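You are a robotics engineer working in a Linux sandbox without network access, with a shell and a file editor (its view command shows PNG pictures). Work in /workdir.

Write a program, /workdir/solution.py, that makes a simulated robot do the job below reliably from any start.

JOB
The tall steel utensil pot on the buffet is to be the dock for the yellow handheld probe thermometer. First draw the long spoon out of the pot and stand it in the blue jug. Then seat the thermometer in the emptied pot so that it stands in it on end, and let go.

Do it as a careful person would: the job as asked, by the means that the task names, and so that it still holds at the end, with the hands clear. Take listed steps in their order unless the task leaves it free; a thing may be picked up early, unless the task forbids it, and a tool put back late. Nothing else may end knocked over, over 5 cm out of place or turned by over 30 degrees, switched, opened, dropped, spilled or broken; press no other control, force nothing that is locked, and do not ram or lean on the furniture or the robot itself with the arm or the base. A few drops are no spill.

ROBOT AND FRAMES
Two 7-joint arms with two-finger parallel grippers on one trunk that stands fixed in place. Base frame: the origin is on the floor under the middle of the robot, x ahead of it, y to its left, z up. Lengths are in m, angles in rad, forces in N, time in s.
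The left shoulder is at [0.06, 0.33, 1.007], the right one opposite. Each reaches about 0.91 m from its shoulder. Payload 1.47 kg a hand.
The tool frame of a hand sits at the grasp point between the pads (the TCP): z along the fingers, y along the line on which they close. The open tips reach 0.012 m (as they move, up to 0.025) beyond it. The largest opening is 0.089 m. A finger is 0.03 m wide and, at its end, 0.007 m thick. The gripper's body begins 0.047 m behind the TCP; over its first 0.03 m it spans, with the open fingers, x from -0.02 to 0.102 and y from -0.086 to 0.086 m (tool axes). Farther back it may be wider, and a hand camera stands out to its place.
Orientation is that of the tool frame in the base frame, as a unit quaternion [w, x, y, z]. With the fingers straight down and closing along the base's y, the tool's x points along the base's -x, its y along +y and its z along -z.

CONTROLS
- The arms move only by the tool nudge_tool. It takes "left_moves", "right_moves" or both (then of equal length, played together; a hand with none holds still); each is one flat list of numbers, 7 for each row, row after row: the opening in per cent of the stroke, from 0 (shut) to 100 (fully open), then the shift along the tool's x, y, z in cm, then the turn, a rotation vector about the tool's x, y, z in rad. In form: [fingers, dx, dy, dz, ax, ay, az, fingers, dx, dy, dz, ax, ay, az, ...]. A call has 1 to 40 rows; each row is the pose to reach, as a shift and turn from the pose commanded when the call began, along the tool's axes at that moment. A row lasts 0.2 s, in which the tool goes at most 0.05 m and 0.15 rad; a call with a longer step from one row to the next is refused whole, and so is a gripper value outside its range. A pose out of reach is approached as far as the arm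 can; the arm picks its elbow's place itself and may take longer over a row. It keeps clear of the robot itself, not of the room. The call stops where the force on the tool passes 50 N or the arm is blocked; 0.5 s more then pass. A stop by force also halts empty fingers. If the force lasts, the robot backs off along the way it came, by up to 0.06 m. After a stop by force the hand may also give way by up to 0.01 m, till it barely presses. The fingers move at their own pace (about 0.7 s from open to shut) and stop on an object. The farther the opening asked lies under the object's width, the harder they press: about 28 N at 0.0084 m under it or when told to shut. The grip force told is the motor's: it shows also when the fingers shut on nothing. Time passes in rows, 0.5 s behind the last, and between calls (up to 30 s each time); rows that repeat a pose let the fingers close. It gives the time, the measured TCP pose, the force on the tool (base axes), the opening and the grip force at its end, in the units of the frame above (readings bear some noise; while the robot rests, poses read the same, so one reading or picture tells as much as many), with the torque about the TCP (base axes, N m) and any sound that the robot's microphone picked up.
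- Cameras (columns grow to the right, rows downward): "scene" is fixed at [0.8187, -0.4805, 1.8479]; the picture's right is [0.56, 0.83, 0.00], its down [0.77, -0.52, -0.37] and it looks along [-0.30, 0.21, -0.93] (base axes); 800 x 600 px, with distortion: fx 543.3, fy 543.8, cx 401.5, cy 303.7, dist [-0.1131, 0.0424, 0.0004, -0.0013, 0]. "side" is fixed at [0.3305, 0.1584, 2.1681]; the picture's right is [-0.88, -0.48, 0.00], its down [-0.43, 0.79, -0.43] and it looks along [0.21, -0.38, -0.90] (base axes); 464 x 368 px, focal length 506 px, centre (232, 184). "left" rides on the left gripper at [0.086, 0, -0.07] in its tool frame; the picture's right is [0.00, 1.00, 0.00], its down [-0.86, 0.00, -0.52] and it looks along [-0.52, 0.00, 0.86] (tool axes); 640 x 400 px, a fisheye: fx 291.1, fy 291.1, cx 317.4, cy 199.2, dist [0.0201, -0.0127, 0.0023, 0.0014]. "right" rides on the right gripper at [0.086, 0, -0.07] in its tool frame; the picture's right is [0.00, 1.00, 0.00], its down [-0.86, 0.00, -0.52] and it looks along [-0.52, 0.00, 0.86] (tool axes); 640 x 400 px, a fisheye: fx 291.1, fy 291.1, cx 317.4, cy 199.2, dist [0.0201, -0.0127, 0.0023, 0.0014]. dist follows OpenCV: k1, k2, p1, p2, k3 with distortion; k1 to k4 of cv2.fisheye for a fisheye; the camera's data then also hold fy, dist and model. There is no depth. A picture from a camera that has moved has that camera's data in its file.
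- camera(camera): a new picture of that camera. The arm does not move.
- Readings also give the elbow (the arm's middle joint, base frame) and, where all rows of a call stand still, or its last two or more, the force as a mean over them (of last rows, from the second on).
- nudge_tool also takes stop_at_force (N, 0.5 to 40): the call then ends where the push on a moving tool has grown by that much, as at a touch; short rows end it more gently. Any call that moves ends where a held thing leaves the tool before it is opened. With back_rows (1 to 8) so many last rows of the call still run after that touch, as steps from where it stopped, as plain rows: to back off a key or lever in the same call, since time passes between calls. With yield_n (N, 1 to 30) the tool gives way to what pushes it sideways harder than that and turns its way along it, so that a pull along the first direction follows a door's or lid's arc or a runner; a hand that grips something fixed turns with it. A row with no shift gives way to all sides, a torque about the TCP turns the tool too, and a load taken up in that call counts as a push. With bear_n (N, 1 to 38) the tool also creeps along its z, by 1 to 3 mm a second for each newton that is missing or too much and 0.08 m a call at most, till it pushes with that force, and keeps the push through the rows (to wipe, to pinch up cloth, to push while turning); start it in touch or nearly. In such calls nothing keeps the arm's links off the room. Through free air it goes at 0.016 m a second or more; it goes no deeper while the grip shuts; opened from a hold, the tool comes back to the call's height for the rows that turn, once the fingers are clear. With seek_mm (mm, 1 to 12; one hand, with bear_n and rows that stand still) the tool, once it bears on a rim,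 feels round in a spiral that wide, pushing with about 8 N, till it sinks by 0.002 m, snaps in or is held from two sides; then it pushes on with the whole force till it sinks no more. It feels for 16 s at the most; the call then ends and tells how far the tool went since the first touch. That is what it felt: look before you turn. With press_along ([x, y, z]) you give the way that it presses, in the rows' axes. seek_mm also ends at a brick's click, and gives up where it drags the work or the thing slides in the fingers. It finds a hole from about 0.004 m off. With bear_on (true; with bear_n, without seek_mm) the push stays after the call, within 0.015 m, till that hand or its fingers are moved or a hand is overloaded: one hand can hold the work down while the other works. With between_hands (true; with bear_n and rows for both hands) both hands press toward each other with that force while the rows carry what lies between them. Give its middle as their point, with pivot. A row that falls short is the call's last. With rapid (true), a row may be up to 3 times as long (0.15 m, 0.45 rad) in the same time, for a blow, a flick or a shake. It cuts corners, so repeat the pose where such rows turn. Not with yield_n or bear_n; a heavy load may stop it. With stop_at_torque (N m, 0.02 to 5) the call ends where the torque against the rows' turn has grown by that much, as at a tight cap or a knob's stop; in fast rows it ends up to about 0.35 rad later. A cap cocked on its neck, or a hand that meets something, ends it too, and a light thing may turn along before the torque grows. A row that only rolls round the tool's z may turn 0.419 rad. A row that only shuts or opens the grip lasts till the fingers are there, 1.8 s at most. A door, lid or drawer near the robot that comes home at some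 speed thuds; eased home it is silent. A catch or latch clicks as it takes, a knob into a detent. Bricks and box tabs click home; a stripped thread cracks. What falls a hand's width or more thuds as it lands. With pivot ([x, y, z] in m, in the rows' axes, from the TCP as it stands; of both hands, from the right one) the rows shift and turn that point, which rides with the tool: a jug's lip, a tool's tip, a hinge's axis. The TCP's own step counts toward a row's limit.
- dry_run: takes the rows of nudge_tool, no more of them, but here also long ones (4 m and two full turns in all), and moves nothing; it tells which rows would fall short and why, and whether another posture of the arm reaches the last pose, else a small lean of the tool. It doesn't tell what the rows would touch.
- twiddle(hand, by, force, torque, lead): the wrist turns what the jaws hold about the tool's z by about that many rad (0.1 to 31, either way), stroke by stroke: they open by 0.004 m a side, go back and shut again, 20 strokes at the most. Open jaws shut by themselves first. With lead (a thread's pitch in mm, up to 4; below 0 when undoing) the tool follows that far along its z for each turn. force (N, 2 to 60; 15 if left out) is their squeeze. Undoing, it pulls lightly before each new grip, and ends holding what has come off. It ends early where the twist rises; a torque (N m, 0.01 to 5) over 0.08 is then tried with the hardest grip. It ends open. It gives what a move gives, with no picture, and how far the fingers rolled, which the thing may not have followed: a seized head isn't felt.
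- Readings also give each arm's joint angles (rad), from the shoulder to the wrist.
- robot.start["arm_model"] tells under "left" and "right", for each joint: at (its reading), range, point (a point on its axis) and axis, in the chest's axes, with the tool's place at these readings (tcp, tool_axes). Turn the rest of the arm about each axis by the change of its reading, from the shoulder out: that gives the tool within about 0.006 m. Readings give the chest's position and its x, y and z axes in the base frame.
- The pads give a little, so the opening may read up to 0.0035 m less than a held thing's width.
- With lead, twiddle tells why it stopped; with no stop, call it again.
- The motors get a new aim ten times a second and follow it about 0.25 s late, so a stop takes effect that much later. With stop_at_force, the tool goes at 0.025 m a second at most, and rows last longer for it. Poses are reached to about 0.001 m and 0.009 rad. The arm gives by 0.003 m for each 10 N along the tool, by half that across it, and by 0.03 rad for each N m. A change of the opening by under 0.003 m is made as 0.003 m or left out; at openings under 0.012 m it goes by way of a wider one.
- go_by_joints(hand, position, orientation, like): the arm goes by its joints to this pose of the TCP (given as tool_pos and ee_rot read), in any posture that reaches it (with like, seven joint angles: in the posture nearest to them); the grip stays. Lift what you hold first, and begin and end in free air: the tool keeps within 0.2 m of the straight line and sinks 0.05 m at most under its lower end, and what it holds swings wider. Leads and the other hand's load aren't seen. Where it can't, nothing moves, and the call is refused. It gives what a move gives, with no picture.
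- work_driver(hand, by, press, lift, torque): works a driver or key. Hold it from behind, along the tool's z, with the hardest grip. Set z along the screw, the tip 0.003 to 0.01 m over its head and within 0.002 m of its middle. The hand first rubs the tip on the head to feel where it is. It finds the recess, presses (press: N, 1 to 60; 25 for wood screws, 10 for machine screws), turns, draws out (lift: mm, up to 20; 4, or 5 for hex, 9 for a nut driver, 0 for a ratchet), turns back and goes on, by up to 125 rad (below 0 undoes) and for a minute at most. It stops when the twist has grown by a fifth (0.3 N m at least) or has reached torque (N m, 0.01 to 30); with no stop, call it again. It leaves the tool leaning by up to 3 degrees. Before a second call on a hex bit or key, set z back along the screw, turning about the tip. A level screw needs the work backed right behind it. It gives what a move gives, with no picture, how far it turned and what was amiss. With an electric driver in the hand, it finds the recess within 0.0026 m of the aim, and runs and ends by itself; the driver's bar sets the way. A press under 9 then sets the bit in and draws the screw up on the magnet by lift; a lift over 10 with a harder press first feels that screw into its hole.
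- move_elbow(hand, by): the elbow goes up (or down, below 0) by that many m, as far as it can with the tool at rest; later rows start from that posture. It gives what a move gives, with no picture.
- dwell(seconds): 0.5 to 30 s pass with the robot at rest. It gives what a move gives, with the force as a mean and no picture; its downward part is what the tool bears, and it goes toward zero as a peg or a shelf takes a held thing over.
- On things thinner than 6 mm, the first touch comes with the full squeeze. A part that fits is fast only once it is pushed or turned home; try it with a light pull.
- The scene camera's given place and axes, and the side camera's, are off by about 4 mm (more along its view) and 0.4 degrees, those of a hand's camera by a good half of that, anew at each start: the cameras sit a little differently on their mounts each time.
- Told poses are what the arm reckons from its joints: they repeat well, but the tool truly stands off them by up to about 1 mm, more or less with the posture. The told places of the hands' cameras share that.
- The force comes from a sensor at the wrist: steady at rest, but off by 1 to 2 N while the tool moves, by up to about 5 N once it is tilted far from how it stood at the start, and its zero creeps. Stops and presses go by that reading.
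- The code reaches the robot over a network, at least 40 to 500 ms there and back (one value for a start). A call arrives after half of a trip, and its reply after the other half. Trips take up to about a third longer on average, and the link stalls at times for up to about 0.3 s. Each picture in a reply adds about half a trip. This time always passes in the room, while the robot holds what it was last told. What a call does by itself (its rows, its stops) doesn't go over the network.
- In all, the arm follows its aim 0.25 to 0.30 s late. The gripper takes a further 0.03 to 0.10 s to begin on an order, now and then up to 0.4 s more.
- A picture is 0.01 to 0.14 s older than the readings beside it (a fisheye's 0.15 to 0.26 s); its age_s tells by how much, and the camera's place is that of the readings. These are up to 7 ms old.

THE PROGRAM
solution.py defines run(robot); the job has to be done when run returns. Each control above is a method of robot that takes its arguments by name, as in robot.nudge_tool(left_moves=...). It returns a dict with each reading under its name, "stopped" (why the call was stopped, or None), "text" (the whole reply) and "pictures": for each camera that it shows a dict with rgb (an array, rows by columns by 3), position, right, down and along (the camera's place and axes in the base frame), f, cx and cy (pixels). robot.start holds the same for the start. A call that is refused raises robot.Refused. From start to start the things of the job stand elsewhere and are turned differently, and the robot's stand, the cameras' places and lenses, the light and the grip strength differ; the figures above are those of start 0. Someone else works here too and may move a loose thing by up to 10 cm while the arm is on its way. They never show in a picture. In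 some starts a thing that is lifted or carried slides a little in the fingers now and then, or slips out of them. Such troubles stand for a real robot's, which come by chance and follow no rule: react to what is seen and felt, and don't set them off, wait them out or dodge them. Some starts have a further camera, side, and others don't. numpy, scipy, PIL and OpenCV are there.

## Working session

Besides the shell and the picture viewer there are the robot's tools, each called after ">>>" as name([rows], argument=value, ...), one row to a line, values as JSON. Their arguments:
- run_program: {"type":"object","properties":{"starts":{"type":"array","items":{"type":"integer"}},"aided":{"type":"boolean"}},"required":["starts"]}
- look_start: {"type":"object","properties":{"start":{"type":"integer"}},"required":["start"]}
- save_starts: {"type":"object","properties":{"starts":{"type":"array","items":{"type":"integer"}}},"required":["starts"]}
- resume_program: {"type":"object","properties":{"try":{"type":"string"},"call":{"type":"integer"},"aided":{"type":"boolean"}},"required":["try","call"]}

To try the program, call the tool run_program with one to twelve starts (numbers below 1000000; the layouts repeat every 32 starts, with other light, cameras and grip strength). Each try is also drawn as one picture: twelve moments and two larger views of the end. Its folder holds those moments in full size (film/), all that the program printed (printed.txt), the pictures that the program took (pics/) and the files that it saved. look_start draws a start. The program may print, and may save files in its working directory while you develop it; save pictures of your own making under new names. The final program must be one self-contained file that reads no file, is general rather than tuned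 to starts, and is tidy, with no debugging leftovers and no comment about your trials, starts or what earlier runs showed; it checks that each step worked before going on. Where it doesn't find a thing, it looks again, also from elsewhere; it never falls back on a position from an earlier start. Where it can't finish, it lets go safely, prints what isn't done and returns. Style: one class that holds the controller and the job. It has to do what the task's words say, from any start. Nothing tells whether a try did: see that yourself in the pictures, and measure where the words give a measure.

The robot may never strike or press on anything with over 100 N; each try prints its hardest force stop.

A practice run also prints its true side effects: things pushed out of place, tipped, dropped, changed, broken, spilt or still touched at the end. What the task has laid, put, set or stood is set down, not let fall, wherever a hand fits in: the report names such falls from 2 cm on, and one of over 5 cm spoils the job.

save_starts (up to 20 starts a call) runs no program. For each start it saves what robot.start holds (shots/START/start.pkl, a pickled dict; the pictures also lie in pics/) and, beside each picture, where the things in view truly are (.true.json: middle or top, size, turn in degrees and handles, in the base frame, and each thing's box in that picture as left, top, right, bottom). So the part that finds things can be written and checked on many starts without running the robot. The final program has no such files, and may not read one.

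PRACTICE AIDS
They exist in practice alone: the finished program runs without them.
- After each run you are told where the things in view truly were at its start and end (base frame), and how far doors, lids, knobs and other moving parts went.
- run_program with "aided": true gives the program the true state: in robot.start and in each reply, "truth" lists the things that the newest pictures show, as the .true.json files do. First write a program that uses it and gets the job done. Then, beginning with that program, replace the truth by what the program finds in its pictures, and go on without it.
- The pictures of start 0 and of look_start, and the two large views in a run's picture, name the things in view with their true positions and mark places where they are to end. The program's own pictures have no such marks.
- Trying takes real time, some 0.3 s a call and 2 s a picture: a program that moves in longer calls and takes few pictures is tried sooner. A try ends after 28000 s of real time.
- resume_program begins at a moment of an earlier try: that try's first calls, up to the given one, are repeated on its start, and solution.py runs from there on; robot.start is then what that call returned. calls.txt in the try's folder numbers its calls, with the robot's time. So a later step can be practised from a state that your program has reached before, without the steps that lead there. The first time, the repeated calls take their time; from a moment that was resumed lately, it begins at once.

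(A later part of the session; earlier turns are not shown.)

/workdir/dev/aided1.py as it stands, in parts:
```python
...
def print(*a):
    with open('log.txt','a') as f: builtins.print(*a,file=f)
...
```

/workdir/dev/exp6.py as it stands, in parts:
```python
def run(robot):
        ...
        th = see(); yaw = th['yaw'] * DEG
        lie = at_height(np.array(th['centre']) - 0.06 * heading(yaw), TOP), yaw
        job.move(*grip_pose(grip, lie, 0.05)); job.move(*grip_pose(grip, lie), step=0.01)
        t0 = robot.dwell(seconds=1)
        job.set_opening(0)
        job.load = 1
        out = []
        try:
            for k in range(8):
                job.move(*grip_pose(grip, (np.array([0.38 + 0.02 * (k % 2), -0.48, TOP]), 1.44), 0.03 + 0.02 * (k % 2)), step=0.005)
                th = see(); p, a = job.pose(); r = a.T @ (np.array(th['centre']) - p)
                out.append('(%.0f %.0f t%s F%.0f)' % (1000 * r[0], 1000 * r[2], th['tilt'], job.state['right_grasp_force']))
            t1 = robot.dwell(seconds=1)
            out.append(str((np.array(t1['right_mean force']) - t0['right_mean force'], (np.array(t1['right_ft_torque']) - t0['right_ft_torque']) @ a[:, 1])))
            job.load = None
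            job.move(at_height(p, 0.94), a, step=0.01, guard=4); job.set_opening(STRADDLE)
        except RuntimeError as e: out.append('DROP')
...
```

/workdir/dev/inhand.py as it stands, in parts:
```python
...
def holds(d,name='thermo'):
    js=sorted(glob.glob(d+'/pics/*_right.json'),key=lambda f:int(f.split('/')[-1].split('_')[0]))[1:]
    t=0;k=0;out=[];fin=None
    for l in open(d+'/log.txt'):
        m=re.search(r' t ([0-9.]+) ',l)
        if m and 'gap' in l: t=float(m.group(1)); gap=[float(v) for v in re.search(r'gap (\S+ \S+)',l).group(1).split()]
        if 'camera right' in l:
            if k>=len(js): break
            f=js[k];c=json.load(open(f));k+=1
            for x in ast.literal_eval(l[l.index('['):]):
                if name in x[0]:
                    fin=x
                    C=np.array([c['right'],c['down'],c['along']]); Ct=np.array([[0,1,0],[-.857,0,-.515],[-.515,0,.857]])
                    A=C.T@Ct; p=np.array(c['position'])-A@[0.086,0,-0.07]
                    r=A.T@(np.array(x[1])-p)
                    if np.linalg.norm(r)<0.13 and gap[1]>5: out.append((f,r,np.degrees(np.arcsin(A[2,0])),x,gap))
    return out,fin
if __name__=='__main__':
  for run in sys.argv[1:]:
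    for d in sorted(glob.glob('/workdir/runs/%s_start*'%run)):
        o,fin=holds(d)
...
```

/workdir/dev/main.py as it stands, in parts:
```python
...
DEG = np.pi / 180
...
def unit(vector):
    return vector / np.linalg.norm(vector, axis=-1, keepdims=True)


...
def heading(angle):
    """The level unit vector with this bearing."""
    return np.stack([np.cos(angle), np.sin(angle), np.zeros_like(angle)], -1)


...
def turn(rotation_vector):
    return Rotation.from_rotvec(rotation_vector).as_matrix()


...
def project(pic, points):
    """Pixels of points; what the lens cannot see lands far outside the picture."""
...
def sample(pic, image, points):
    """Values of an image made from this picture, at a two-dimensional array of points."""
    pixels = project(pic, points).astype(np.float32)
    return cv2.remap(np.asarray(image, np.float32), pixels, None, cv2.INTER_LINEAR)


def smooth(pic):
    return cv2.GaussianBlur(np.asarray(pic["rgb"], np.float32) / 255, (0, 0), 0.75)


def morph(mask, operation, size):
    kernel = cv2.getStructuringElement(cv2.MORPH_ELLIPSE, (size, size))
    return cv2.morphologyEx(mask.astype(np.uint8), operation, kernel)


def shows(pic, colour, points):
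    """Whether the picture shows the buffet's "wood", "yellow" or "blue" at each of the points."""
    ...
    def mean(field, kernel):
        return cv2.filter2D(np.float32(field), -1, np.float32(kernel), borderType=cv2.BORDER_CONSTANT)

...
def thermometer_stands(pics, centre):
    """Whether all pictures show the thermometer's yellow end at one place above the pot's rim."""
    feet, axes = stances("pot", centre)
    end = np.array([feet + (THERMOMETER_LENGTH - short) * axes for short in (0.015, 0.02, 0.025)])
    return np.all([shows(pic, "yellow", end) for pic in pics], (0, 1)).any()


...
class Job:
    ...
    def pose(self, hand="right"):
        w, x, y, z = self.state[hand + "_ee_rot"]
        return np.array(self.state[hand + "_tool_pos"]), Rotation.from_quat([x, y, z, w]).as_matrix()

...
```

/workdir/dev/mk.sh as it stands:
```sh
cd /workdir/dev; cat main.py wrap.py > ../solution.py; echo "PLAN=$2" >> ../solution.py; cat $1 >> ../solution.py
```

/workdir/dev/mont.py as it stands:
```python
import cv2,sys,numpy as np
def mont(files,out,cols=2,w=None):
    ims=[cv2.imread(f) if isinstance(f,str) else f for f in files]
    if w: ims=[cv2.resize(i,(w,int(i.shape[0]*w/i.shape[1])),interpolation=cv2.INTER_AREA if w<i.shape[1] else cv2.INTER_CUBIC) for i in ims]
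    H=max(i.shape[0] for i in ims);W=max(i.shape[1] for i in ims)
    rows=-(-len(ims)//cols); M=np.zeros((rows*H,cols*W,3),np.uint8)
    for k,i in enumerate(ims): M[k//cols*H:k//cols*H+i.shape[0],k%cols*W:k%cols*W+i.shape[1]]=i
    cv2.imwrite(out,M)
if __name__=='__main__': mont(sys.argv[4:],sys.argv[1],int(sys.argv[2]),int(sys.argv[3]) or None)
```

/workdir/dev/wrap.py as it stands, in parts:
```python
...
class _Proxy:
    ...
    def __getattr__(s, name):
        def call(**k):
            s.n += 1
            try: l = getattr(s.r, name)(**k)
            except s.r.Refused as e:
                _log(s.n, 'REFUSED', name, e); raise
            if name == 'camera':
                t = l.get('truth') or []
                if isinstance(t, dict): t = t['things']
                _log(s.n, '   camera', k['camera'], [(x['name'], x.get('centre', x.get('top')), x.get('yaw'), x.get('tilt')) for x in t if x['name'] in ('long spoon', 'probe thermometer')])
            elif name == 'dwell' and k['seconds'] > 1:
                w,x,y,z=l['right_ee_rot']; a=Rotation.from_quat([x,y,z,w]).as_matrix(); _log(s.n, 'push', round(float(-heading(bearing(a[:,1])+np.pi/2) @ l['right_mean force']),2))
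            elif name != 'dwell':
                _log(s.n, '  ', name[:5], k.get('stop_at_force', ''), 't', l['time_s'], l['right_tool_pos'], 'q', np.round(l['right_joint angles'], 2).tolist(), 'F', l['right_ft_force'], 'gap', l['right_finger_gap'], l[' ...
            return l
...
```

>>> resume_program(try="020_start18", call=113, aided=true)

```text
start 18: the program ran to its end; ended at 334 s after 132 calls; force stops 0; side effects: none; picture: runs/021_start18/film.png
truly, at the start (base frame, m): long spoon middle [0.78, -0.227, 1.02], turned 110.0 degrees; spare jug top [0.575, -0.157, 0.905], turned 15.0 degrees; probe thermometer middle [0.366, -0.43, 0.909], turned 82.0 degrees; utensil pot top [0.792, -0.26, 0.904], turned 90.0 degrees; cheese slice middle [0.349, 0.039, 0.927], turned 66.0 degrees; margarine tub lid middle [0.468, 0.019, 0.961], turned -66.0 degrees; cheese slice middle [0.349, 0.059, 0.924], turned 40.0 degrees; cheese slice middle [0.351, 0.037, 0.918], turned -12.0 degrees; cheese slice middle [0.361, 0.05, 0.921], turned 14.0 degrees; cheese slice middle [0.347, 0.057, 0.915], turned -38.0 degrees; cheese slice middle [0.353, 0.037, 0.909], turned -90.0 degrees; cheese slice middle [0.36, 0.054, 0.912], turned -64.0 degrees; cream cheese tub lid middle [0.468, 0.114, 0.981], turned -75.0 degrees; thermometer button middle [0.355, -0.514, 0.921], slid to -0.0 (shut 0.0, open 0.003); margarine tub middle [0.468, 0.019, 0.933], turned -66.0 degrees; cheese platter middle [0.408, 0.054, 0.908], turned -90.0 degrees
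truly, at the end (base frame, m): long spoon middle [0.607, -0.14, 1.02], turned 145.0 degrees; spare jug top [0.575, -0.157, 0.905], turned 15.0 degrees; probe thermometer middle [0.408, -0.423, 0.909], turned 82.0 degrees; utensil pot top [0.792, -0.26, 0.904], turned 90.0 degrees; thermometer button middle [0.396, -0.507, 0.921], slid to -0.0 (shut 0.0, open 0.003); bread tongs middle [0.556, -0.542, 0.907], turned -5.0 degrees; bread tongs arm middle [0.561, -0.523, 0.907], turned to -0.0 degrees (shut 0.0, open 14.0); jam pouch middle [0.591, -0.389, 0.977], turned -96.0 degrees; wooden caddy middle [0.641, -0.389, 0.93], turned -90.0 degrees; jam pouch middle [0.643, -0.389, 0.977], turned -96.0 degrees; banana bread piece middle [0.577, -0.69, 0.925], turned -131.0 degrees; banana bread piece middle [0.536, -0.735, 0.925], turned -135.0 degrees; jam pouch middle [0.695, -0.389, 0.977], turned -96.0 degrees; banana bread piece middle [0.496, -0.779, 0.925], turned -133.0 degrees; banana bread piece middle [0.615, -0.725, 0.925], turned -127.0 degrees; cake tray middle [0.536, -0.774, 0.908], turned -132.0 degrees
truly, parts that move: thermometer button slides from 0 (shut) to 3 (open) mm: -0 at the start, -0 to -0 on the way, -0 at the end; bread tongs arm turns from 0 (shut) to 14 (open) degrees: -0 at the start, -0 to -0 on the way, -0 at the end; toaster lever slides from 0 (shut) to 76 (open) mm: -0 at the start, -0 to -0 on the way, -0 at the end; toaster browning dial turns from 0 (shut) to 250 (open) degrees: 100 at the start, 100 to 100 on the way, 100 at the end; toaster oven temperature dial turns from 0 (shut) to 270 (open) degrees: 0 at the start, 0 to 0 on the way, 0 at the end
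0.055 0.002 0 DROP
0.055 0.002 0 (-55 17 t1 F20) (-55 17 t1 F20) (-55 17 t0 F20) (-55 17 t0 F20) (-56 17 t1 F20) (-55 17 t1 F20) (-55 17 t0 F20) (-55 17 t0 F20) (array([-0.16, -0.02, -0.63]), np.float64(-0.0012261469711717858))
0.055 0.002 0 (-55 27 t1 F20) (-55 27 t0 F19) (-56 27 t1 F20) (-55 27 t0 F20) (-55 27 t1 F20) (-55 29 t1 F20) (-56 29 t1 F20) (-55 28 t1 F20) (array([ 0.01, -0.18, -0.8 ]), np.float64(-0.008655344345590848))
0.055 0.002 0 (-56 17 t0 F20) (-56 18 t0 F20) (-56 17 t0 F20) (-56 17 t1 F20) (-56 17 t0 F20) (-56 17 t0 F20) (-56 17 t0 F20) (-56 17 t0 F19) (array([-0.04,  0.19, -0.73]), np.float64(0.007348111896646764))
0.055 0.002 0 (-55 17 t0 F20) (-54 17 t0 F20) (-55 17 t0 F20) (-55 17 t0 F20) (-54 17 t0 F20) (-55 17 t0 F20) (-55 17 t0 F20) (-54 17 t0 F20) (array([-0.36, -0.15, -0.93]), np.float64(-0.015191715835472956))
0.055 0.002 0 (-55 17 t1 F20) (-55 17 t1 F20) (-55 17 t1 F20) (-54 16 t0 F19) (-55 16 t1 F20) (-55 16 t1 F20) (-54 17 t0 F20) (-54 16 t1 F20) (array([ 0.19, -0.04, -0.74]), np.float64(0.023764519371664905))
```

```bash
cd /workdir && sed -i 's/for k in range(8):/for k in range(4):/; /out.append(str/d' dev/exp6.py && sh dev/mk.sh exp6.py "[(0.033,0.0075,-20)]*8+[(0.045,0.002,0)]*8"
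```

```text
(no output)
```

>>> resume_program(try="020_start18", call=113, aided=true)

```text
start 18: the program ran to its end; ended at 489 s after 244 calls; force stops 0; side effects: none; picture: runs/022_start18/film.png
truly, at the start (base frame, m): long spoon middle [0.78, -0.227, 1.02], turned 110.0 degrees; spare jug top [0.575, -0.157, 0.905], turned 15.0 degrees; probe thermometer middle [0.366, -0.43, 0.909], turned 82.0 degrees; utensil pot top [0.792, -0.26, 0.904], turned 90.0 degrees; cheese slice middle [0.349, 0.039, 0.927], turned 66.0 degrees; margarine tub lid middle [0.468, 0.019, 0.961], turned -66.0 degrees; cheese slice middle [0.349, 0.059, 0.924], turned 40.0 degrees; cheese slice middle [0.351, 0.037, 0.918], turned -12.0 degrees; cheese slice middle [0.361, 0.05, 0.921], turned 14.0 degrees; cheese slice middle [0.347, 0.057, 0.915], turned -38.0 degrees; cheese slice middle [0.353, 0.037, 0.909], turned -90.0 degrees; cheese slice middle [0.36, 0.054, 0.912], turned -64.0 degrees; cream cheese tub lid middle [0.468, 0.114, 0.981], turned -75.0 degrees; thermometer button middle [0.355, -0.514, 0.921], slid to -0.0 (shut 0.0, open 0.003); margarine tub middle [0.468, 0.019, 0.933], turned -66.0 degrees; cheese platter middle [0.408, 0.054, 0.908], turned -90.0 degrees
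truly, at the end (base frame, m): long spoon middle [0.607, -0.14, 1.02], turned 145.0 degrees; spare jug top [0.575, -0.157, 0.905], turned 15.0 degrees; probe thermometer middle [0.409, -0.419, 0.909], turned 81.0 degrees; utensil pot top [0.792, -0.26, 0.904], turned 90.0 degrees; thermometer button middle [0.396, -0.503, 0.921], slid to -0.0 (shut 0.0, open 0.003); bread tongs middle [0.556, -0.542, 0.907], turned -5.0 degrees; bread tongs arm middle [0.561, -0.523, 0.907], turned to -0.0 degrees (shut 0.0, open 14.0); jam pouch middle [0.591, -0.389, 0.977], turned -96.0 degrees; wooden caddy middle [0.641, -0.389, 0.93], turned -90.0 degrees; jam pouch middle [0.643, -0.389, 0.977], turned -96.0 degrees; banana bread piece middle [0.577, -0.69, 0.925], turned -131.0 degrees; banana bread piece middle [0.536, -0.735, 0.925], turned -135.0 degrees; banana bread piece middle [0.496, -0.779, 0.925], turned -133.0 degrees; jam pouch middle [0.695, -0.389, 0.977], turned -96.0 degrees; cake tray middle [0.536, -0.774, 0.908], turned -132.0 degrees; banana bread piece middle [0.615, -0.725, 0.925], turned -127.0 degrees
truly, parts that move: thermometer button slides from 0 (shut) to 3 (open) mm: -0 at the start, -0 to -0 on the way, -0 at the end; bread tongs arm turns from 0 (shut) to 14 (open) degrees: -0 at the start, -0 to -0 on the way, -0 at the end
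0.033 0.0075 -20 DROP
0.033 0.0075 -20 (-73 49 t0 F20) (-73 50 t0 F20) (-72 50 t0 F20) (-72 49 t0 F20)
0.033 0.0075 -20 (-73 49 t0 F20) (-73 49 t0 F20) (-72 50 t0 F20) (-72 49 t0 F20)
0.033 0.0075 -20 (-73 49 t0 F20) (-74 49 t0 F20) (-74 50 t0 F20) (-74 48 t1 F20)
0.033 0.0075 -20 (-74 49 t0 F20) (-74 50 t0 F20) (-74 50 t0 F20) (-74 49 t0 F20)
0.033 0.0075 -20 (-73 49 t0 F20) (-73 50 t0 F20) (-73 50 t1 F20) (-73 49 t0 F20)
0.033 0.0075 -20 (-73 48 t0 F20) (-73 49 t0 F20) (-73 49 t1 F20) (-73 49 t0 F20)
0.033 0.0075 -20 (-73 49 t0 F20) (-73 49 t1 F20) (-73 49 t0 F20) (-72 49 t0 F20)
0.045 0.002 0 (-64 23 t2 F20) (-64 24 t2 F20) (-65 23 t2 F20) (-64 23 t2 F20)
0.045 0.002 0 (-66 16 t0 F20) (-66 20 t1 F20) (-66 21 t1 F19) (-65 26 t4 F20)
0.045 0.002 0 DROP
0.045 0.002 0 (-64 17 t0 F20) (-64 17 t0 F20) (-64 18 t0 F20) (-64 17 t0 F20)
0.045 0.002 0 (-66 17 t0 F20) (-65 17 t0 F20) (-66 18 t0 F20) (-66 18 t0 F19)
0.045 0.002 0 (-64 17 t0 F20) (-65 17 t0 F20) (-65 17 t0 F20) (-65 16 t0 F20)
0.045 0.002 0 (-66 47 t0 F1) DROP
0.045 0.002 0 (-66 17 t0 F20) (-65 17 t1 F20) (-65 18 t0 F20) (-65 17 t0 F19)
```

```bash
cd /workdir && python - <<'EOF'
import cv2,sys
sys.path.insert(0,'dev')
from mont import mont
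from inhand import holds
ims=[]
for d in ['020_start47','020_start0','020_start50','020_start40','017_start12','019_start70']:
    o,f=holds('/workdir/runs/'+d)
    for k in (-2,-1):
        ims.append(cv2.resize(cv2.imread(o[k][0].replace('.json','.png'))[150:400,230:410],None,fx=1.6,fy=1.6,interpolation=cv2.INTER_CUBIC))
mont(ims[::2]+ims[1::2],'dev/a.png',6)
EOF
```

```text
(no output)
```

View /workdir/dev/a.png

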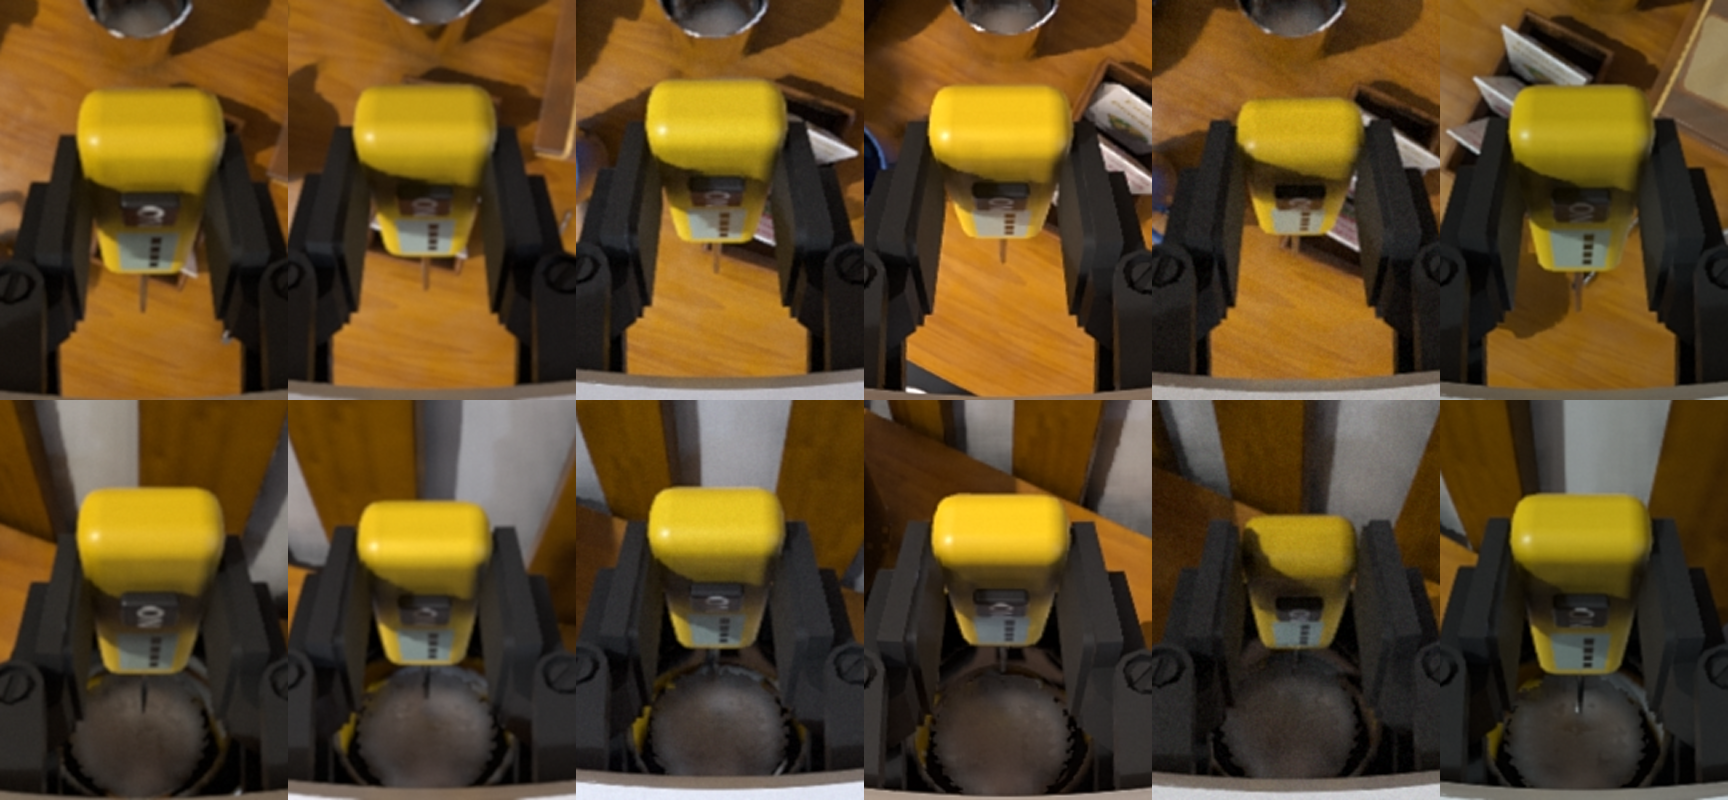

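```bash
cd /workdir && cat dev/data.py | head -40; cat > dev/t_fit.py <<'EOF'
import sys,glob,json,pickle,cv2,numpy as np
sys.path.insert(0,'/workdir/dev')
from main import *
from inhand import holds
from scipy.optimize import least_squares
np.set_printoptions(precision=1,suppress=True,linewidth=200)
def load(f):
    c=json.load(open(f)); c['rgb']=cv2.imread(f.replace('.json','.png'))[...,::-1]; c['position']=np.array(c['position']); return c
s0=pickle.load(open('/workdir/shots/0/start.pkl','rb'))
def toolcam(s):
    w,x,y,z=s['right_ee_rot'];A=Rotation.from_quat([x,y,z,w]).as_matrix();p=s['pictures']['right']
    return {'position':(np.array(p['position'])-s['right_tool_pos'])@A,**{k:np.array(p[k])@A for k in('right','down','along')}}
if __name__=='__main__':
    np.set_printoptions(precision=4)
    for n in (0,1,2,3): print(toolcam(pickle.load(open('/workdir/shots/%d/start.pkl'%n,'rb'))))
EOF
python dev/t_fit.py
```

```text
import json,glob,os,cv2,numpy as np
np.set_printoptions(precision=3,suppress=True,linewidth=200)
def load(png):
    p=json.load(open(png[:-4]+'.json')); p['rgb']=cv2.imread(png)[...,::-1].copy()
    for k in('position','right','down','along'): p[k]=np.array(p[k])
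    p['file']=png.replace('/workdir/',''); return p
def hd(d): return np.array([np.cos(np.radians(d)),np.sin(np.radians(d)),0])
def truth(s):
    T={}
    for f in glob.glob(f'/workdir/shots/{s%32}/pics/*.true.json'):
        for t in json.load(open(f))['things']: T[t['name']]=t
    sp=T['long spoon']
    pot=np.array(T['utensil pot']['top']) if 'utensil pot' in T else np.array(sp['centre'])-0.035*hd(sp['yaw'])
    jug=np.array(T['spare jug']['top']) if 'spare jug' in T else np.array(T['enamel jug']['centre'])+0.023*hd(T['enamel jug']['yaw'])
    pot[2]=1.06;jug[2]=1.05
    return dict(pot=pot,jug=jug,spoon=sp,th=T['probe thermometer'])
def shots(): return sorted(int(d.split('/')[-2]) for d in glob.glob('/workdir/shots/*/start.pkl'))
def runs(*pre): return [(int(d.split('start')[-1]),d) for p in pre for d in sorted(glob.glob(f'/workdir/runs/{p}_start*'))]
def pics(d,cam): return sorted(glob.glob(f'{d}/pics/*_{cam}.png'))
{'position': array([ 0.0862,  0.0016, -0.0698]), 'right': array([0.0004, 1.    , 0.0017]), 'down': array([-0.8562,  0.0012, -0.5166]), 'along': array([-0.5166, -0.0012,  0.8562])}
{'position': array([ 0.0861,  0.0011, -0.0696]), 'right': array([-0.0007,  1.    ,  0.0013]), 'down': array([-0.8553,  0.0002, -0.5181]), 'along': array([-0.5181, -0.0015,  0.8553])}
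{'position': array([ 0.0864,  0.001 , -0.0699]), 'right': array([-0.0011,  1.    ,  0.0003]), 'down': array([-0.8567, -0.0008, -0.5159]), 'along': array([-0.5159, -0.0008,  0.8567])}
{'position': array([ 0.0862,  0.0011, -0.0695]), 'right': array([0.0005, 1.    , 0.0008]), 'down': array([-0.8562,  0.0008, -0.5167]), 'along': array([-0.5167, -0.0005,  0.8562])}
```

```bash
cd /workdir && cat > dev/t_fit.py <<'EOF'
import sys,glob,json,pickle,cv2,numpy as np
sys.path.insert(0,'/workdir/dev')
from main import *
from inhand import holds
from data import load
from mont import mont
from scipy.optimize import least_squares
np.set_printoptions(precision=1,suppress=True,linewidth=200)
Ct=np.array([[0,1,0],[-.8562,0,-.5166],[-.5166,0,.8562]])
def toolpose(c):
    A=np.array([c['right'],c['down'],c['along']]).T@Ct
    return c['position']-A@[0.0862,0.0012,-0.0697],A
FIL=float(sys.argv[1]); GROW=float(sys.argv[2])
def yellow_mask(pic):
    h, s, v = cv2.split(cv2.cvtColor(smooth(pic), cv2.COLOR_RGB2HSV))
    warm = (h > 26) & (h < 40) & (s > 0.6) & (v > 0.3)
    h = h - (np.median(h[warm]) if warm.any() else 32)
    return (h > 8) & (h < 35) & (s > 0.42) & (v > 0.1)
BALL=unit(np.mgrid[-3.5:4,-3.5:4,-3.5:4].reshape(3,-1).T)
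DIRS=heading(np.arange(0,360,15)*DEG)[:,:2]
def outline(pic,pose,q,size):
    shell=np.sign(BALL)*(np.array(size)/2-FIL)+FIL*BALL
    pts=q[:3]+shell@turn([0,np.pi/2-q[3],0]).T
    return project(pic,pose[0]+pts@pose[1].T)
def fit(pic,pose,q0,size):
    m=morph(morph(yellow_mask(pic),cv2.MORPH_CLOSE,3),cv2.MORPH_OPEN,3)
    roi=np.zeros_like(m)
    wide=np.vstack([outline(pic,pose,q0+[dx,0,dz,dp],np.add(size,[0,0.008,0])) for dx in(-.025,.01) for dz in(-.005,.025) for dp in(-.2,.2)])
    cv2.fillConvexPoly(roi,cv2.convexHull(np.int32(wide)),1)
    px=np.argwhere(m&roi)[:,::-1]
    obs=(px@DIRS.T).max(0)
    f=lambda q:(outline(pic,pose,q,size)@DIRS.T).max(0)+GROW-obs
    r=least_squares(f,q0,x_scale=[.001,.001,.001,.01],loss='soft_l1')
    return r.x,np.sqrt(np.mean(r.fun**2)),m&roi,r
ims=[];E=[]
for run in ('012','017','019','020'):
  for d in sorted(glob.glob('/workdir/runs/%s_start*'%run)):
    o,fin=holds(d)
    for f,r,pi,x,g in o[-2:]:
        if g[0]<0.025 or x[3] is None: continue
        pic=load(f.replace('.json','.png')); pose=toolpose(pic)
        q0=np.array([-0.016,0,0.029,70*DEG])
        q,rms,m,res=fit(pic,pose,q0,(0.1,0.032,0.018))
        tp=np.degrees(np.arcsin(pose[1][2,0]))+90-x[3]
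        mid=pose[1].T@(np.array(x[1])-pose[0])+0.06*np.array([np.sin(tp*DEG),0,-np.cos(tp*DEG)])
        e=np.r_[1000*(q[:3]-mid),q[3]/DEG-tp];E.append(np.r_[e,rms,pi])
        if len(sys.argv)>3: print(d[-11:],'pitch %.0f'%pi,'true',1000*mid,'%.1f'%tp,'err',e,'rms %.2f'%rms)
        im=pic['rgb'][...,::-1].copy(); im[m>0]=im[m>0]//2+np.uint8([0,100,0])
        cv2.polylines(im,[cv2.convexHull(np.int32(outline(pic,pose,q,(0.1,0.032,0.018))*16))],True,(0,0,255),1,cv2.LINE_AA,4)
        ims.append(im[180:360,255:385])
E=np.array(E)
for sel in (E[:,5]<50,E[:,5]>50): print(FIL,GROW,'median',np.median(E[sel],0)[:4],'std',E[sel].std(0)[:4],'rms %.2f'%np.median(E[sel,4]))
mont(ims[-36:],'/workdir/dev/a.png',12)
EOF
python dev/t_fit.py 0.005 0 v | tail -42; for f in 0.003 0.004 0.006; do python dev/t_fit.py $f 0; done
```

```text
/012_start6 pitch 38 true [-18.6  -0.2  28.4] 70.4 err [-1.7  1.9  5.1 -0.4] rms 1.38
/012_start6 pitch 61 true [-18.3   0.   28.4] 70.6 err [-2.   1.8  4.6 -0.2] rms 0.65
017_start11 pitch 38 true [-17.1  -0.3  28.8] 70.0 err [ 0.2  1.6  1.1 -1.7] rms 1.63
017_start11 pitch 64 true [-17.7  -0.5  28.3] 69.8 err [-0.4  2.2  2.7 -0.3] rms 0.71
017_start12 pitch 38 true [-25.1   0.3  42.2] 61.1 err [ 0.6  2.7  3.  -1.4] rms 0.62
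017_start12 pitch 64 true [-35.2   0.1  45.1] 64.0 err [-3.5  3.3  7.1 -0.1] rms 1.06
017_start14 pitch 38 true [-18.8   0.2  28.9] 70.0 err [ 2.6  1.2 -0.  -1.9] rms 1.15
017_start14 pitch 64 true [-18.7  -0.2  29.7] 70.3 err [ 0.4  1.6 -7.1  8.5] rms 4.33
017_start15 pitch 38 true [-15.9  -0.4  27.8] 69.9 err [-0.2  2.2 -0.4 -0.8] rms 0.81
017_start15 pitch 64 true [-15.8  -0.1  27.9] 70.0 err [-1.2  1.8  1.  -0. ] rms 1.41
017_start35 pitch 38 true [-15.6  -1.5  27.8] 70.1 err [-2.5  3.4  4.  -1.4] rms 1.42
017_start35 pitch 64 true [-15.5  -0.8  27.9] 69.7 err [-4.   2.6  3.7  1.5] rms 2.40
017_start38 pitch 37 true [-13.9  -0.2  27.6] 69.5 err [-2.1  0.5  2.  -0.6] rms 0.67
017_start38 pitch 63 true [-14.4  -0.6  27.3] 69.5 err [-2.5  1.  -0.7  4.1] rms 5.04
017_start48 pitch 38 true [-17.9  -1.4  29.5] 70.4 err [-0.2  4.3  2.2 -1.3] rms 3.83
017_start48 pitch 64 true [-17.7  -1.6  29.2] 70.3 err [-2.6  4.5  5.9  0.1] rms 0.79
019_start19 pitch 38 true [-14.3  -0.2  26.9] 70.0 err [-1.8  0.8  3.3 -0.9] rms 0.67
019_start19 pitch 66 true [-14.5  -0.   27.2] 69.9 err [-2.3  0.4  3.5  0.7] rms 0.66
019_start32 pitch 38 true [-13.4  -1.4  27.7] 69.9 err [-4.5  3.3  6.2 -0.2] rms 0.80
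019_start32 pitch 66 true [-13.8  -1.1  27.2] 69.6 err [-5.2  2.9 -0.6  9.9] rms 8.18
019_start43 pitch 38 true [-15.5  -1.2  27.3] 69.0 err [-3.8  2.3  5.9  0.2] rms 0.76
019_start43 pitch 65 true [-14.2  -0.9  28.4] 69.3 err [-7.5  1.7  1.1  7.4] rms 6.13
019_start44 pitch 38 true [-15.2   0.7  28. ] 70.3 err [-2.1  1.8  1.8 -1.7] rms 0.61
019_start44 pitch 66 true [-15.6   1.3  27.3] 69.8 err [-2.4  1.1  3.6 -0.6] rms 0.68
019_start46 pitch 38 true [-16.9  -0.7  29.9] 68.2 err [ 1.2  3.2  1.  -1.2] rms 0.87
019_start46 pitch 66 true [-16.8  -0.8  28.5] 67.8 err [-0.4  2.9 -3.2  8.1] rms 6.65
019_start49 pitch 38 true [-18.3   0.2  29.2] 70.0 err [-0.4 -2.7  4.1 -1.3] rms 1.69
019_start49 pitch 66 true [-18.    0.   29.3] 69.9 err [-5.  -3.1 -2.1 13.5] rms 9.18
019_start70 pitch 38 true [-21.1  -1.   28.9] 69.8 err [ 4.7  1.8 -1.  -1.2] rms 2.46
019_start70 pitch 66 true [-23.7  -1.1  30.2] 70.2 err [ 2.4  1.7 -3.7  4.1] rms 4.86
/020_start0 pitch 38 true [-17.3  -0.4  32.6] 66.6 err [-1.1  0.4  1.4 -1. ] rms 0.68
/020_start0 pitch 66 true [-24.2  -0.3  34. ] 67.7 err [-2.8 -0.1 -3.1  7.3] rms 6.80
020_start33 pitch 38 true [-13.7  -0.9  27.3] 70.0 err [-4.6  1.9  7.1 -1. ] rms 1.70
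020_start33 pitch 66 true [-18.7  -0.1  28.9] 70.0 err [-7.   1.1 -0.2  9.8] rms 8.03
020_start40 pitch 38 true [-18.5  -0.1  37.2] 61.8 err [ 1.1 -0.   1.5 -1.1] rms 0.51
020_start40 pitch 66 true [-23.    0.7  37.9] 63.1 err [ 0.8 -0.9  2.1 -0.6] rms 0.43
020_start47 pitch 38 true [-14.7  -0.1  27.8] 70.1 err [-3.2  3.4  0.4 -1.3] rms 0.74
020_start47 pitch 66 true [-15.3  -0.1  27.6] 69.7 err [-4.9  3.  -0.2  4.3] rms 4.52
020_start50 pitch 38 true [-16.6   0.   32.7] 64.3 err [-0.9  0.8  5.4 -1. ] rms 0.76
020_start50 pitch 66 true [-19.5  -1.1  34. ] 64.8 err [-3.4  1.6  7.4  0.3] rms 6.72
0.005 0.0 median [-1.   1.8  2.  -1.2] std [2.5 1.5 3.4 0.7] rms 0.81
0.005 0.0 median [-2.4  1.6  1.6  0.1] std [2.6 1.5 4.  4.2] rms 1.92
0.003 0.0 median [-4.   1.7  4.8 -1.7] std [2.4 1.5 3.4 0.7] rms 1.11
0.003 0.0 median [-5.1  1.6  4.6 -0.6] std [2.6 1.6 4.2 4.6] rms 1.90
0.004 0.0 median [-2.5  1.8  3.3 -1.3] std [2.5 1.5 3.4 0.7] rms 0.94
0.004 0.0 median [-3.7  1.6  3.1 -0.2] std [2.6 1.6 4.2 4.4] rms 1.89
0.006 0.0 median [ 0.6  1.8  0.6 -0.9] std [2.5 1.5 3.4 0.7] rms 0.75
0.006 0.0 median [-1.   1.6  0.3  0.5] std [2.5 1.5 3.9 3.6] rms 1.39
```

View /workdir/dev/a.png

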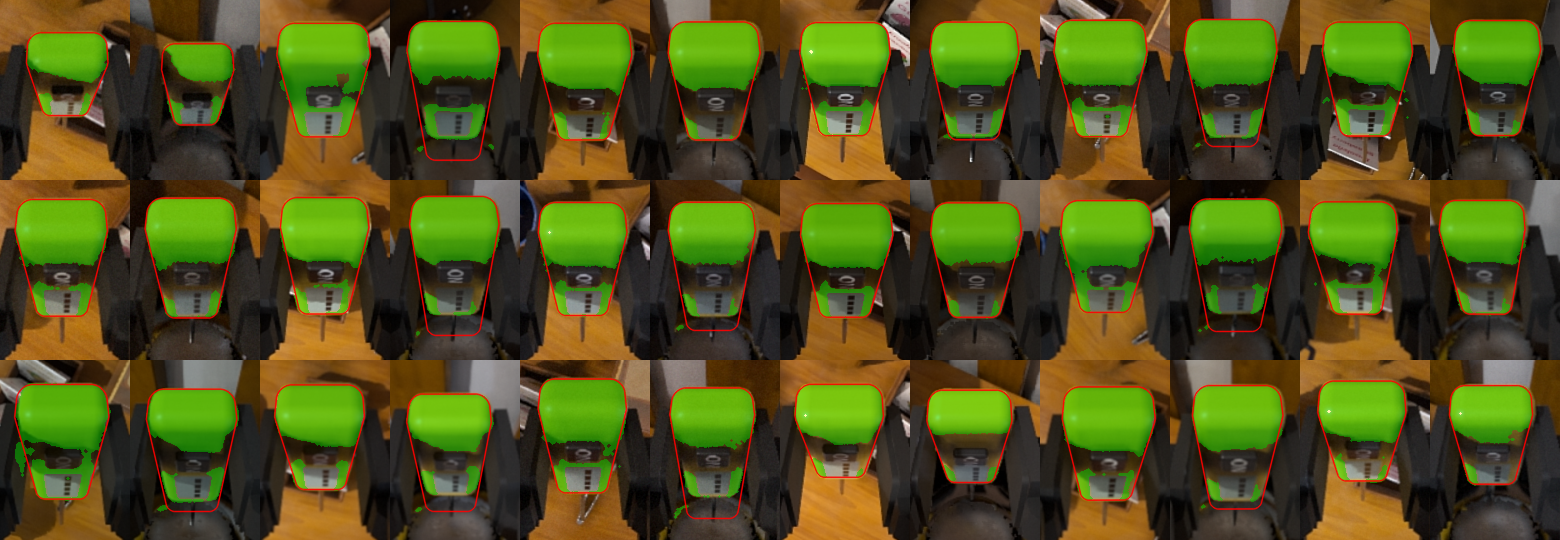

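```bash
cd /workdir && python - <<'EOF'
import sys,glob,numpy as np
sys.path.insert(0,'dev')
from inhand import holds
for run in ('012','017','019','020'):
    for d in sorted(glob.glob('/workdir/runs/%s_start*'%run)):
        o,fin=holds(d,'spoon')
        print(d.split('/')[-1],' | '.join('%s p%.0f tilt %s'%(np.round(r*1000).astype(int),pi,x[3]) for f,r,pi,x,g in o[:3]),o[0][4] if o else '')
EOF
cat > dev/t_fit2.py <<'EOF'
import sys,glob,json,pickle,cv2,time,numpy as np
sys.path.insert(0,'/workdir/dev')
from main import *
from inhand import holds
from data import load
from mont import mont
np.set_printoptions(precision=1,suppress=True,linewidth=200)
Ct=np.array([[0,1,0],[-.8562,0,-.5166],[-.5166,0,.8562]])
def toolpose(c):
    A=np.array([c['right'],c['down'],c['along']]).T@Ct
    return c['position']-A@[0.0862,0.0012,-0.0697],A
FIL=float(sys.argv[1]); POW=float(sys.argv[2])
def fit(pic,pose,seat,size):
    def points(shape, seats):
        tilts = turn(np.outer(np.pi / 2 - seats[:, 3], [0, 1, 0]))
        return pose[0] + (seats[:, None, :3] + shape @ tilts.swapaxes(1, 2)) @ pose[1].T
    normals=unit(np.mgrid[-3.5:4,-3.5:4,-3.5:4].reshape(3,-1).T)
    shell=np.sign(normals)*(np.array(size)/2-FIL)+FIL*normals
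    for step,n in ((0.003,8),(0.0012,3),(0.0005,3)):
        hull=cv2.convexHull(np.float32(project(pic,points(shell,seat[None]))[0]),returnPoints=False)[:,0]
        hull=np.r_[hull,hull[0]]
        px=project(pic,points(shell[hull],seat[None]))[0]
        run=np.r_[0,np.cumsum(np.linalg.norm(np.diff(px,axis=0),axis=1))]
        both=np.column_stack([np.interp(np.linspace(0,run[-1],60),run,c) for c in np.hstack([shell,normals])[hull].T])
        edge,out=both[:,:3],both[:,3:]*max(step/2,0.0004)
        seats=seat+np.mgrid[-n:n+1,-2:3,-n:n+1,-n:n+1].reshape(4,-1).T*step*[1,.7,1,12]
        inner,outer=points(edge-out,seats),points(edge+out,seats)
        im=smooth(pic)
        con=np.linalg.norm(sample(pic,im,inner)-sample(pic,im,outer),axis=-1)
        gate=shows(pic,'yellow',points(edge-both[:,3:]*max(step/2,.001),seats))&~shows(pic,'yellow',points(edge+both[:,3:]*.0015,seats))
        sc=(gate*con**POW).mean(1); seat=seats[sc.argmax()]
    return seat,gate[sc.argmax()].mean(),project(pic,points(edge,seat[None]))[0]
ims=[];E=[];D=[];t0=time.time()
for run in ('012','017','019','020'):
  for d in sorted(glob.glob('/workdir/runs/%s_start*'%run)):
    o,fin=holds(d);ee=[]
    for f,r,pi,x,g in o[-2:]:
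        if g[0]<0.025 or x[3] is None: continue
        pic=load(f.replace('.json','.png')); pose=toolpose(pic)
        q0=np.array([-0.016,0,0.029,70*DEG])
        q,sc,px=fit(pic,pose,q0,(0.1,0.032,0.018))
        tp=np.degrees(np.arcsin(pose[1][2,0]))+90-x[3]
        mid=pose[1].T@(np.array(x[1])-pose[0])+0.06*np.array([np.sin(tp*DEG),0,-np.cos(tp*DEG)])
        dd=1000*(q[:3]-mid)
        e=np.r_[dd@[.94,0,-.34],dd[1],dd@[.34,0,.94],q[3]/DEG-tp];E.append(np.r_[e,sc,pi]);ee.append(e)
        if len(sys.argv)>3: print(d[-11:],'pitch %.0f'%pi,'true',1000*mid,'%.1f'%tp,'err',e,'sc %.2f'%sc)
        im=pic['rgb'][...,::-1].copy()
        cv2.polylines(im,[np.int32(px*16)],True,(0,0,255),1,cv2.LINE_AA,4)
        ims.append(im[180:360,255:385])
    if len(ee)==2: D.append(ee[1]-ee[0])
E=np.array(E);D=np.array(D)
for sel in (E[:,5]<50,E[:,5]>50): print(FIL,POW,'(axial,y,normal,angle) median',np.median(E[sel],0)[:4],'std',E[sel].std(0)[:4],'min score %.2f'%np.min(E[sel,4]))
print('diff mean',D.mean(0),'std',D.std(0),'max',abs(D).max(0),'time',(time.time()-t0)/len(E))
mont(ims[-36:],'/workdir/dev/a.png',12)
EOF
for a in "0.006 0.5" "0.006 1" "0.005 0.5"; do python dev/t_fit2.py $a; done
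```

```text
012_start10 [-64  -2  62] p35 tilt 16 | [-64  -2  62] p38 tilt 13 | [-64  -1  62] p39 tilt 12 [0.0032, 24.5]
012_start13 [-76  -1  48] p35 tilt 24 | [-77  -2  49] p38 tilt 21 | [-76  -2  48] p51 tilt 8 [0.0027, 21.6]
012_start16 [-76  -1  49] p35 tilt 25 | [-76   0  49] p38 tilt 22 | [-77   0  49] p51 tilt 8 [0.0029, 23.6]
012_start2 [-70  -3  58] p35 tilt 18 | [-70  -2  58] p38 tilt 15 | [-69  -1  59] p44 tilt 8 [0.0027, 22.1]
012_start3 [-62  -1  67] p35 tilt 15 | [-62  -1  67] p38 tilt 12 | [-67  -1  74] p38 tilt 10 [0.0027, 25.2]
012_start4 [-80   0  42] p35 tilt 29 | [-80   0  42] p38 tilt 27 | [-79  -1  42] p56 tilt 9 [0.0027, 24.3]
012_start5 [-64  -2  67] p35 tilt 15 | [-65  -1  71] p38 tilt 11 | [-64  -2  70] p38 tilt 10 [0.0027, 25.0]
012_start6 [-71  -1  55] p35 tilt 19 | [-71  -1  55] p38 tilt 16 | [-71  -1  55] p45 tilt 9 [0.0029, 24.5]
017_start11 [-67  -2  62] p35 tilt 16 | [-66  -1  62] p38 tilt 13 | [-67  -2  61] p44 tilt 6 [0.0026, 25.3]
017_start12 [-76  -1  49] p35 tilt 24 | [-77  -1  49] p38 tilt 21 | [-76  -1  49] p54 tilt 5 [0.0027, 24.5]
017_start14 [-64  -2  63] p35 tilt 16 | [-64  -1  63] p38 tilt 13 | [-64  -1  62] p41 tilt 9 [0.0032, 24.4]
017_start15 [-75  -1  50] p35 tilt 24 | [-75  -2  49] p38 tilt 21 | [-75  -1  49] p54 tilt 5 [0.0029, 24.9]
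017_start35 [-63  -2  65] p35 tilt 15 | [-62  -1  65] p38 tilt 13 | [-62  -2  65] p41 tilt 9 [0.0027, 24.8]
017_start38 [-70  -1  57] p35 tilt 18 | [-69  -1  58] p38 tilt 15 | [-69  -1  57] p48 tilt 5 [0.0027, 22.6]
017_start48 [-79  -3  45] p35 tilt 26 | [-79  -2  45] p38 tilt 23 | [-78  -2  45] p54 tilt 7 [0.0027, 24.8]
019_start18 [-69   0  55] p35 tilt 21 | [-69   0  54] p38 tilt 18 | [-69   0  54] p46 tilt 10 [0.0105, 20.0]
019_start19 [-65  -1  62] p35 tilt 16 | [-66  -1  62] p38 tilt 12 | [-66  -2  63] p41 tilt 9 [0.0026, 24.9]
019_start32 [-78  -1  48] p35 tilt 28 | [-78  -1  48] p38 tilt 26 | [-78  -2  48] p53 tilt 11 [0.0028, 17.8]
019_start43 [-66  -2  63] p35 tilt 16 | [-66  -2  63] p38 tilt 13 | [-66  -2  63] p41 tilt 9 [0.0029, 17.1]
019_start44 [-73  -1  51] p35 tilt 24 | [-74  -1  51] p38 tilt 21 | [-73  -1  51] p51 tilt 8 [0.0027, 19.3]
019_start46 [-63  -1  63] p34 tilt 16 | [-63  -1  63] p38 tilt 13 | [-66  -2  65] p39 tilt 12 [0.0032, 23.1]
019_start49 [-80  -2  46] p35 tilt 26 | [-80  -1  45] p38 tilt 23 | [-80  -2  46] p51 tilt 10 [0.0027, 24.5]
019_start70 [-77  -1  64] p35 tilt 16 | [-77  -1  67] p38 tilt 12 | [-77  -1  66] p45 tilt 5 [0.0026, 24.8]
020_start0 [-77  -2  47] p35 tilt 28 | [-76  -1  47] p38 tilt 25 | [-77  -1  47] p52 tilt 11 [0.003, 25.0]
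020_start17 [-77  -2  53] p61 tilt 0 | [-78  -2  53] p61 tilt 0 | [-78  -2  53] p60 tilt 1 [0.0027, 24.9]
020_start18 [-69   1  54] p35 tilt 20 | [-70   0  54] p38 tilt 18 | [-69   0  54] p46 tilt 10 [0.0099, 19.4]
020_start33 [-73  -1  61] p35 tilt 19 | [-73  -1  66] p37 tilt 13 | [-72  -1  67] p45 tilt 5 [0.0026, 23.9]
020_start40 [-66  -1  59] p35 tilt 17 | [-67  -1  59] p38 tilt 14 | [-67  -2  59] p41 tilt 11 [0.0028, 24.9]
020_start47 [-77  -1  48] p35 tilt 29 | [-76  -2  48] p38 tilt 26 | [-76  -2  48] p53 tilt 11 [0.0028, 25.0]
020_start50 [-72  -1  53] p35 tilt 20 | [-71  -2  53] p38 tilt 17 | [-75  -2  53] p46 tilt 9 [0.0101, 27.7]
0.006 0.5 (axial,y,normal,angle) median [-0.8  1.8  2.1 -0.2] std [2.4 1.5 2.2 0.6] min score 0.68
0.006 0.5 (axial,y,normal,angle) median [-0.7  1.7  1.9  0.3] std [3.  1.6 1.9 0.7] min score 0.57
diff mean [-0.1 -0.   0.   0.5] std [2.  0.6 1.2 0.7] max [4.5 1.5 2.5 1.8] time 1.0679075629622847
0.006 1.0 (axial,y,normal,angle) median [-0.5  2.   1.8 -0.2] std [2.4 1.5 2.  1.9] min score 0.68
0.006 1.0 (axial,y,normal,angle) median [-0.5  1.7  1.4  0.3] std [2.7 1.6 1.9 0.6] min score 0.53
diff mean [-0.1 -0.  -0.3  0.8] std [1.9 0.5 1.8 2. ] max [ 5.1  1.1  7.2 10.2] time 1.0213625695970323
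0.005 0.5 (axial,y,normal,angle) median [-3.   1.9  3.5 -0.1] std [2.7 1.5 2.9 2. ] min score 0.70
0.005 0.5 (axial,y,normal,angle) median [-2.6  1.8  3.   0.2] std [3.1 1.6 2.6 3.3] min score 0.60
diff mean [ 0.4 -0.  -0.1  0. ] std [2.2 0.7 3.3 3.9] max [ 5.   1.5 14.1 16.3] time 1.0614720273900915
```

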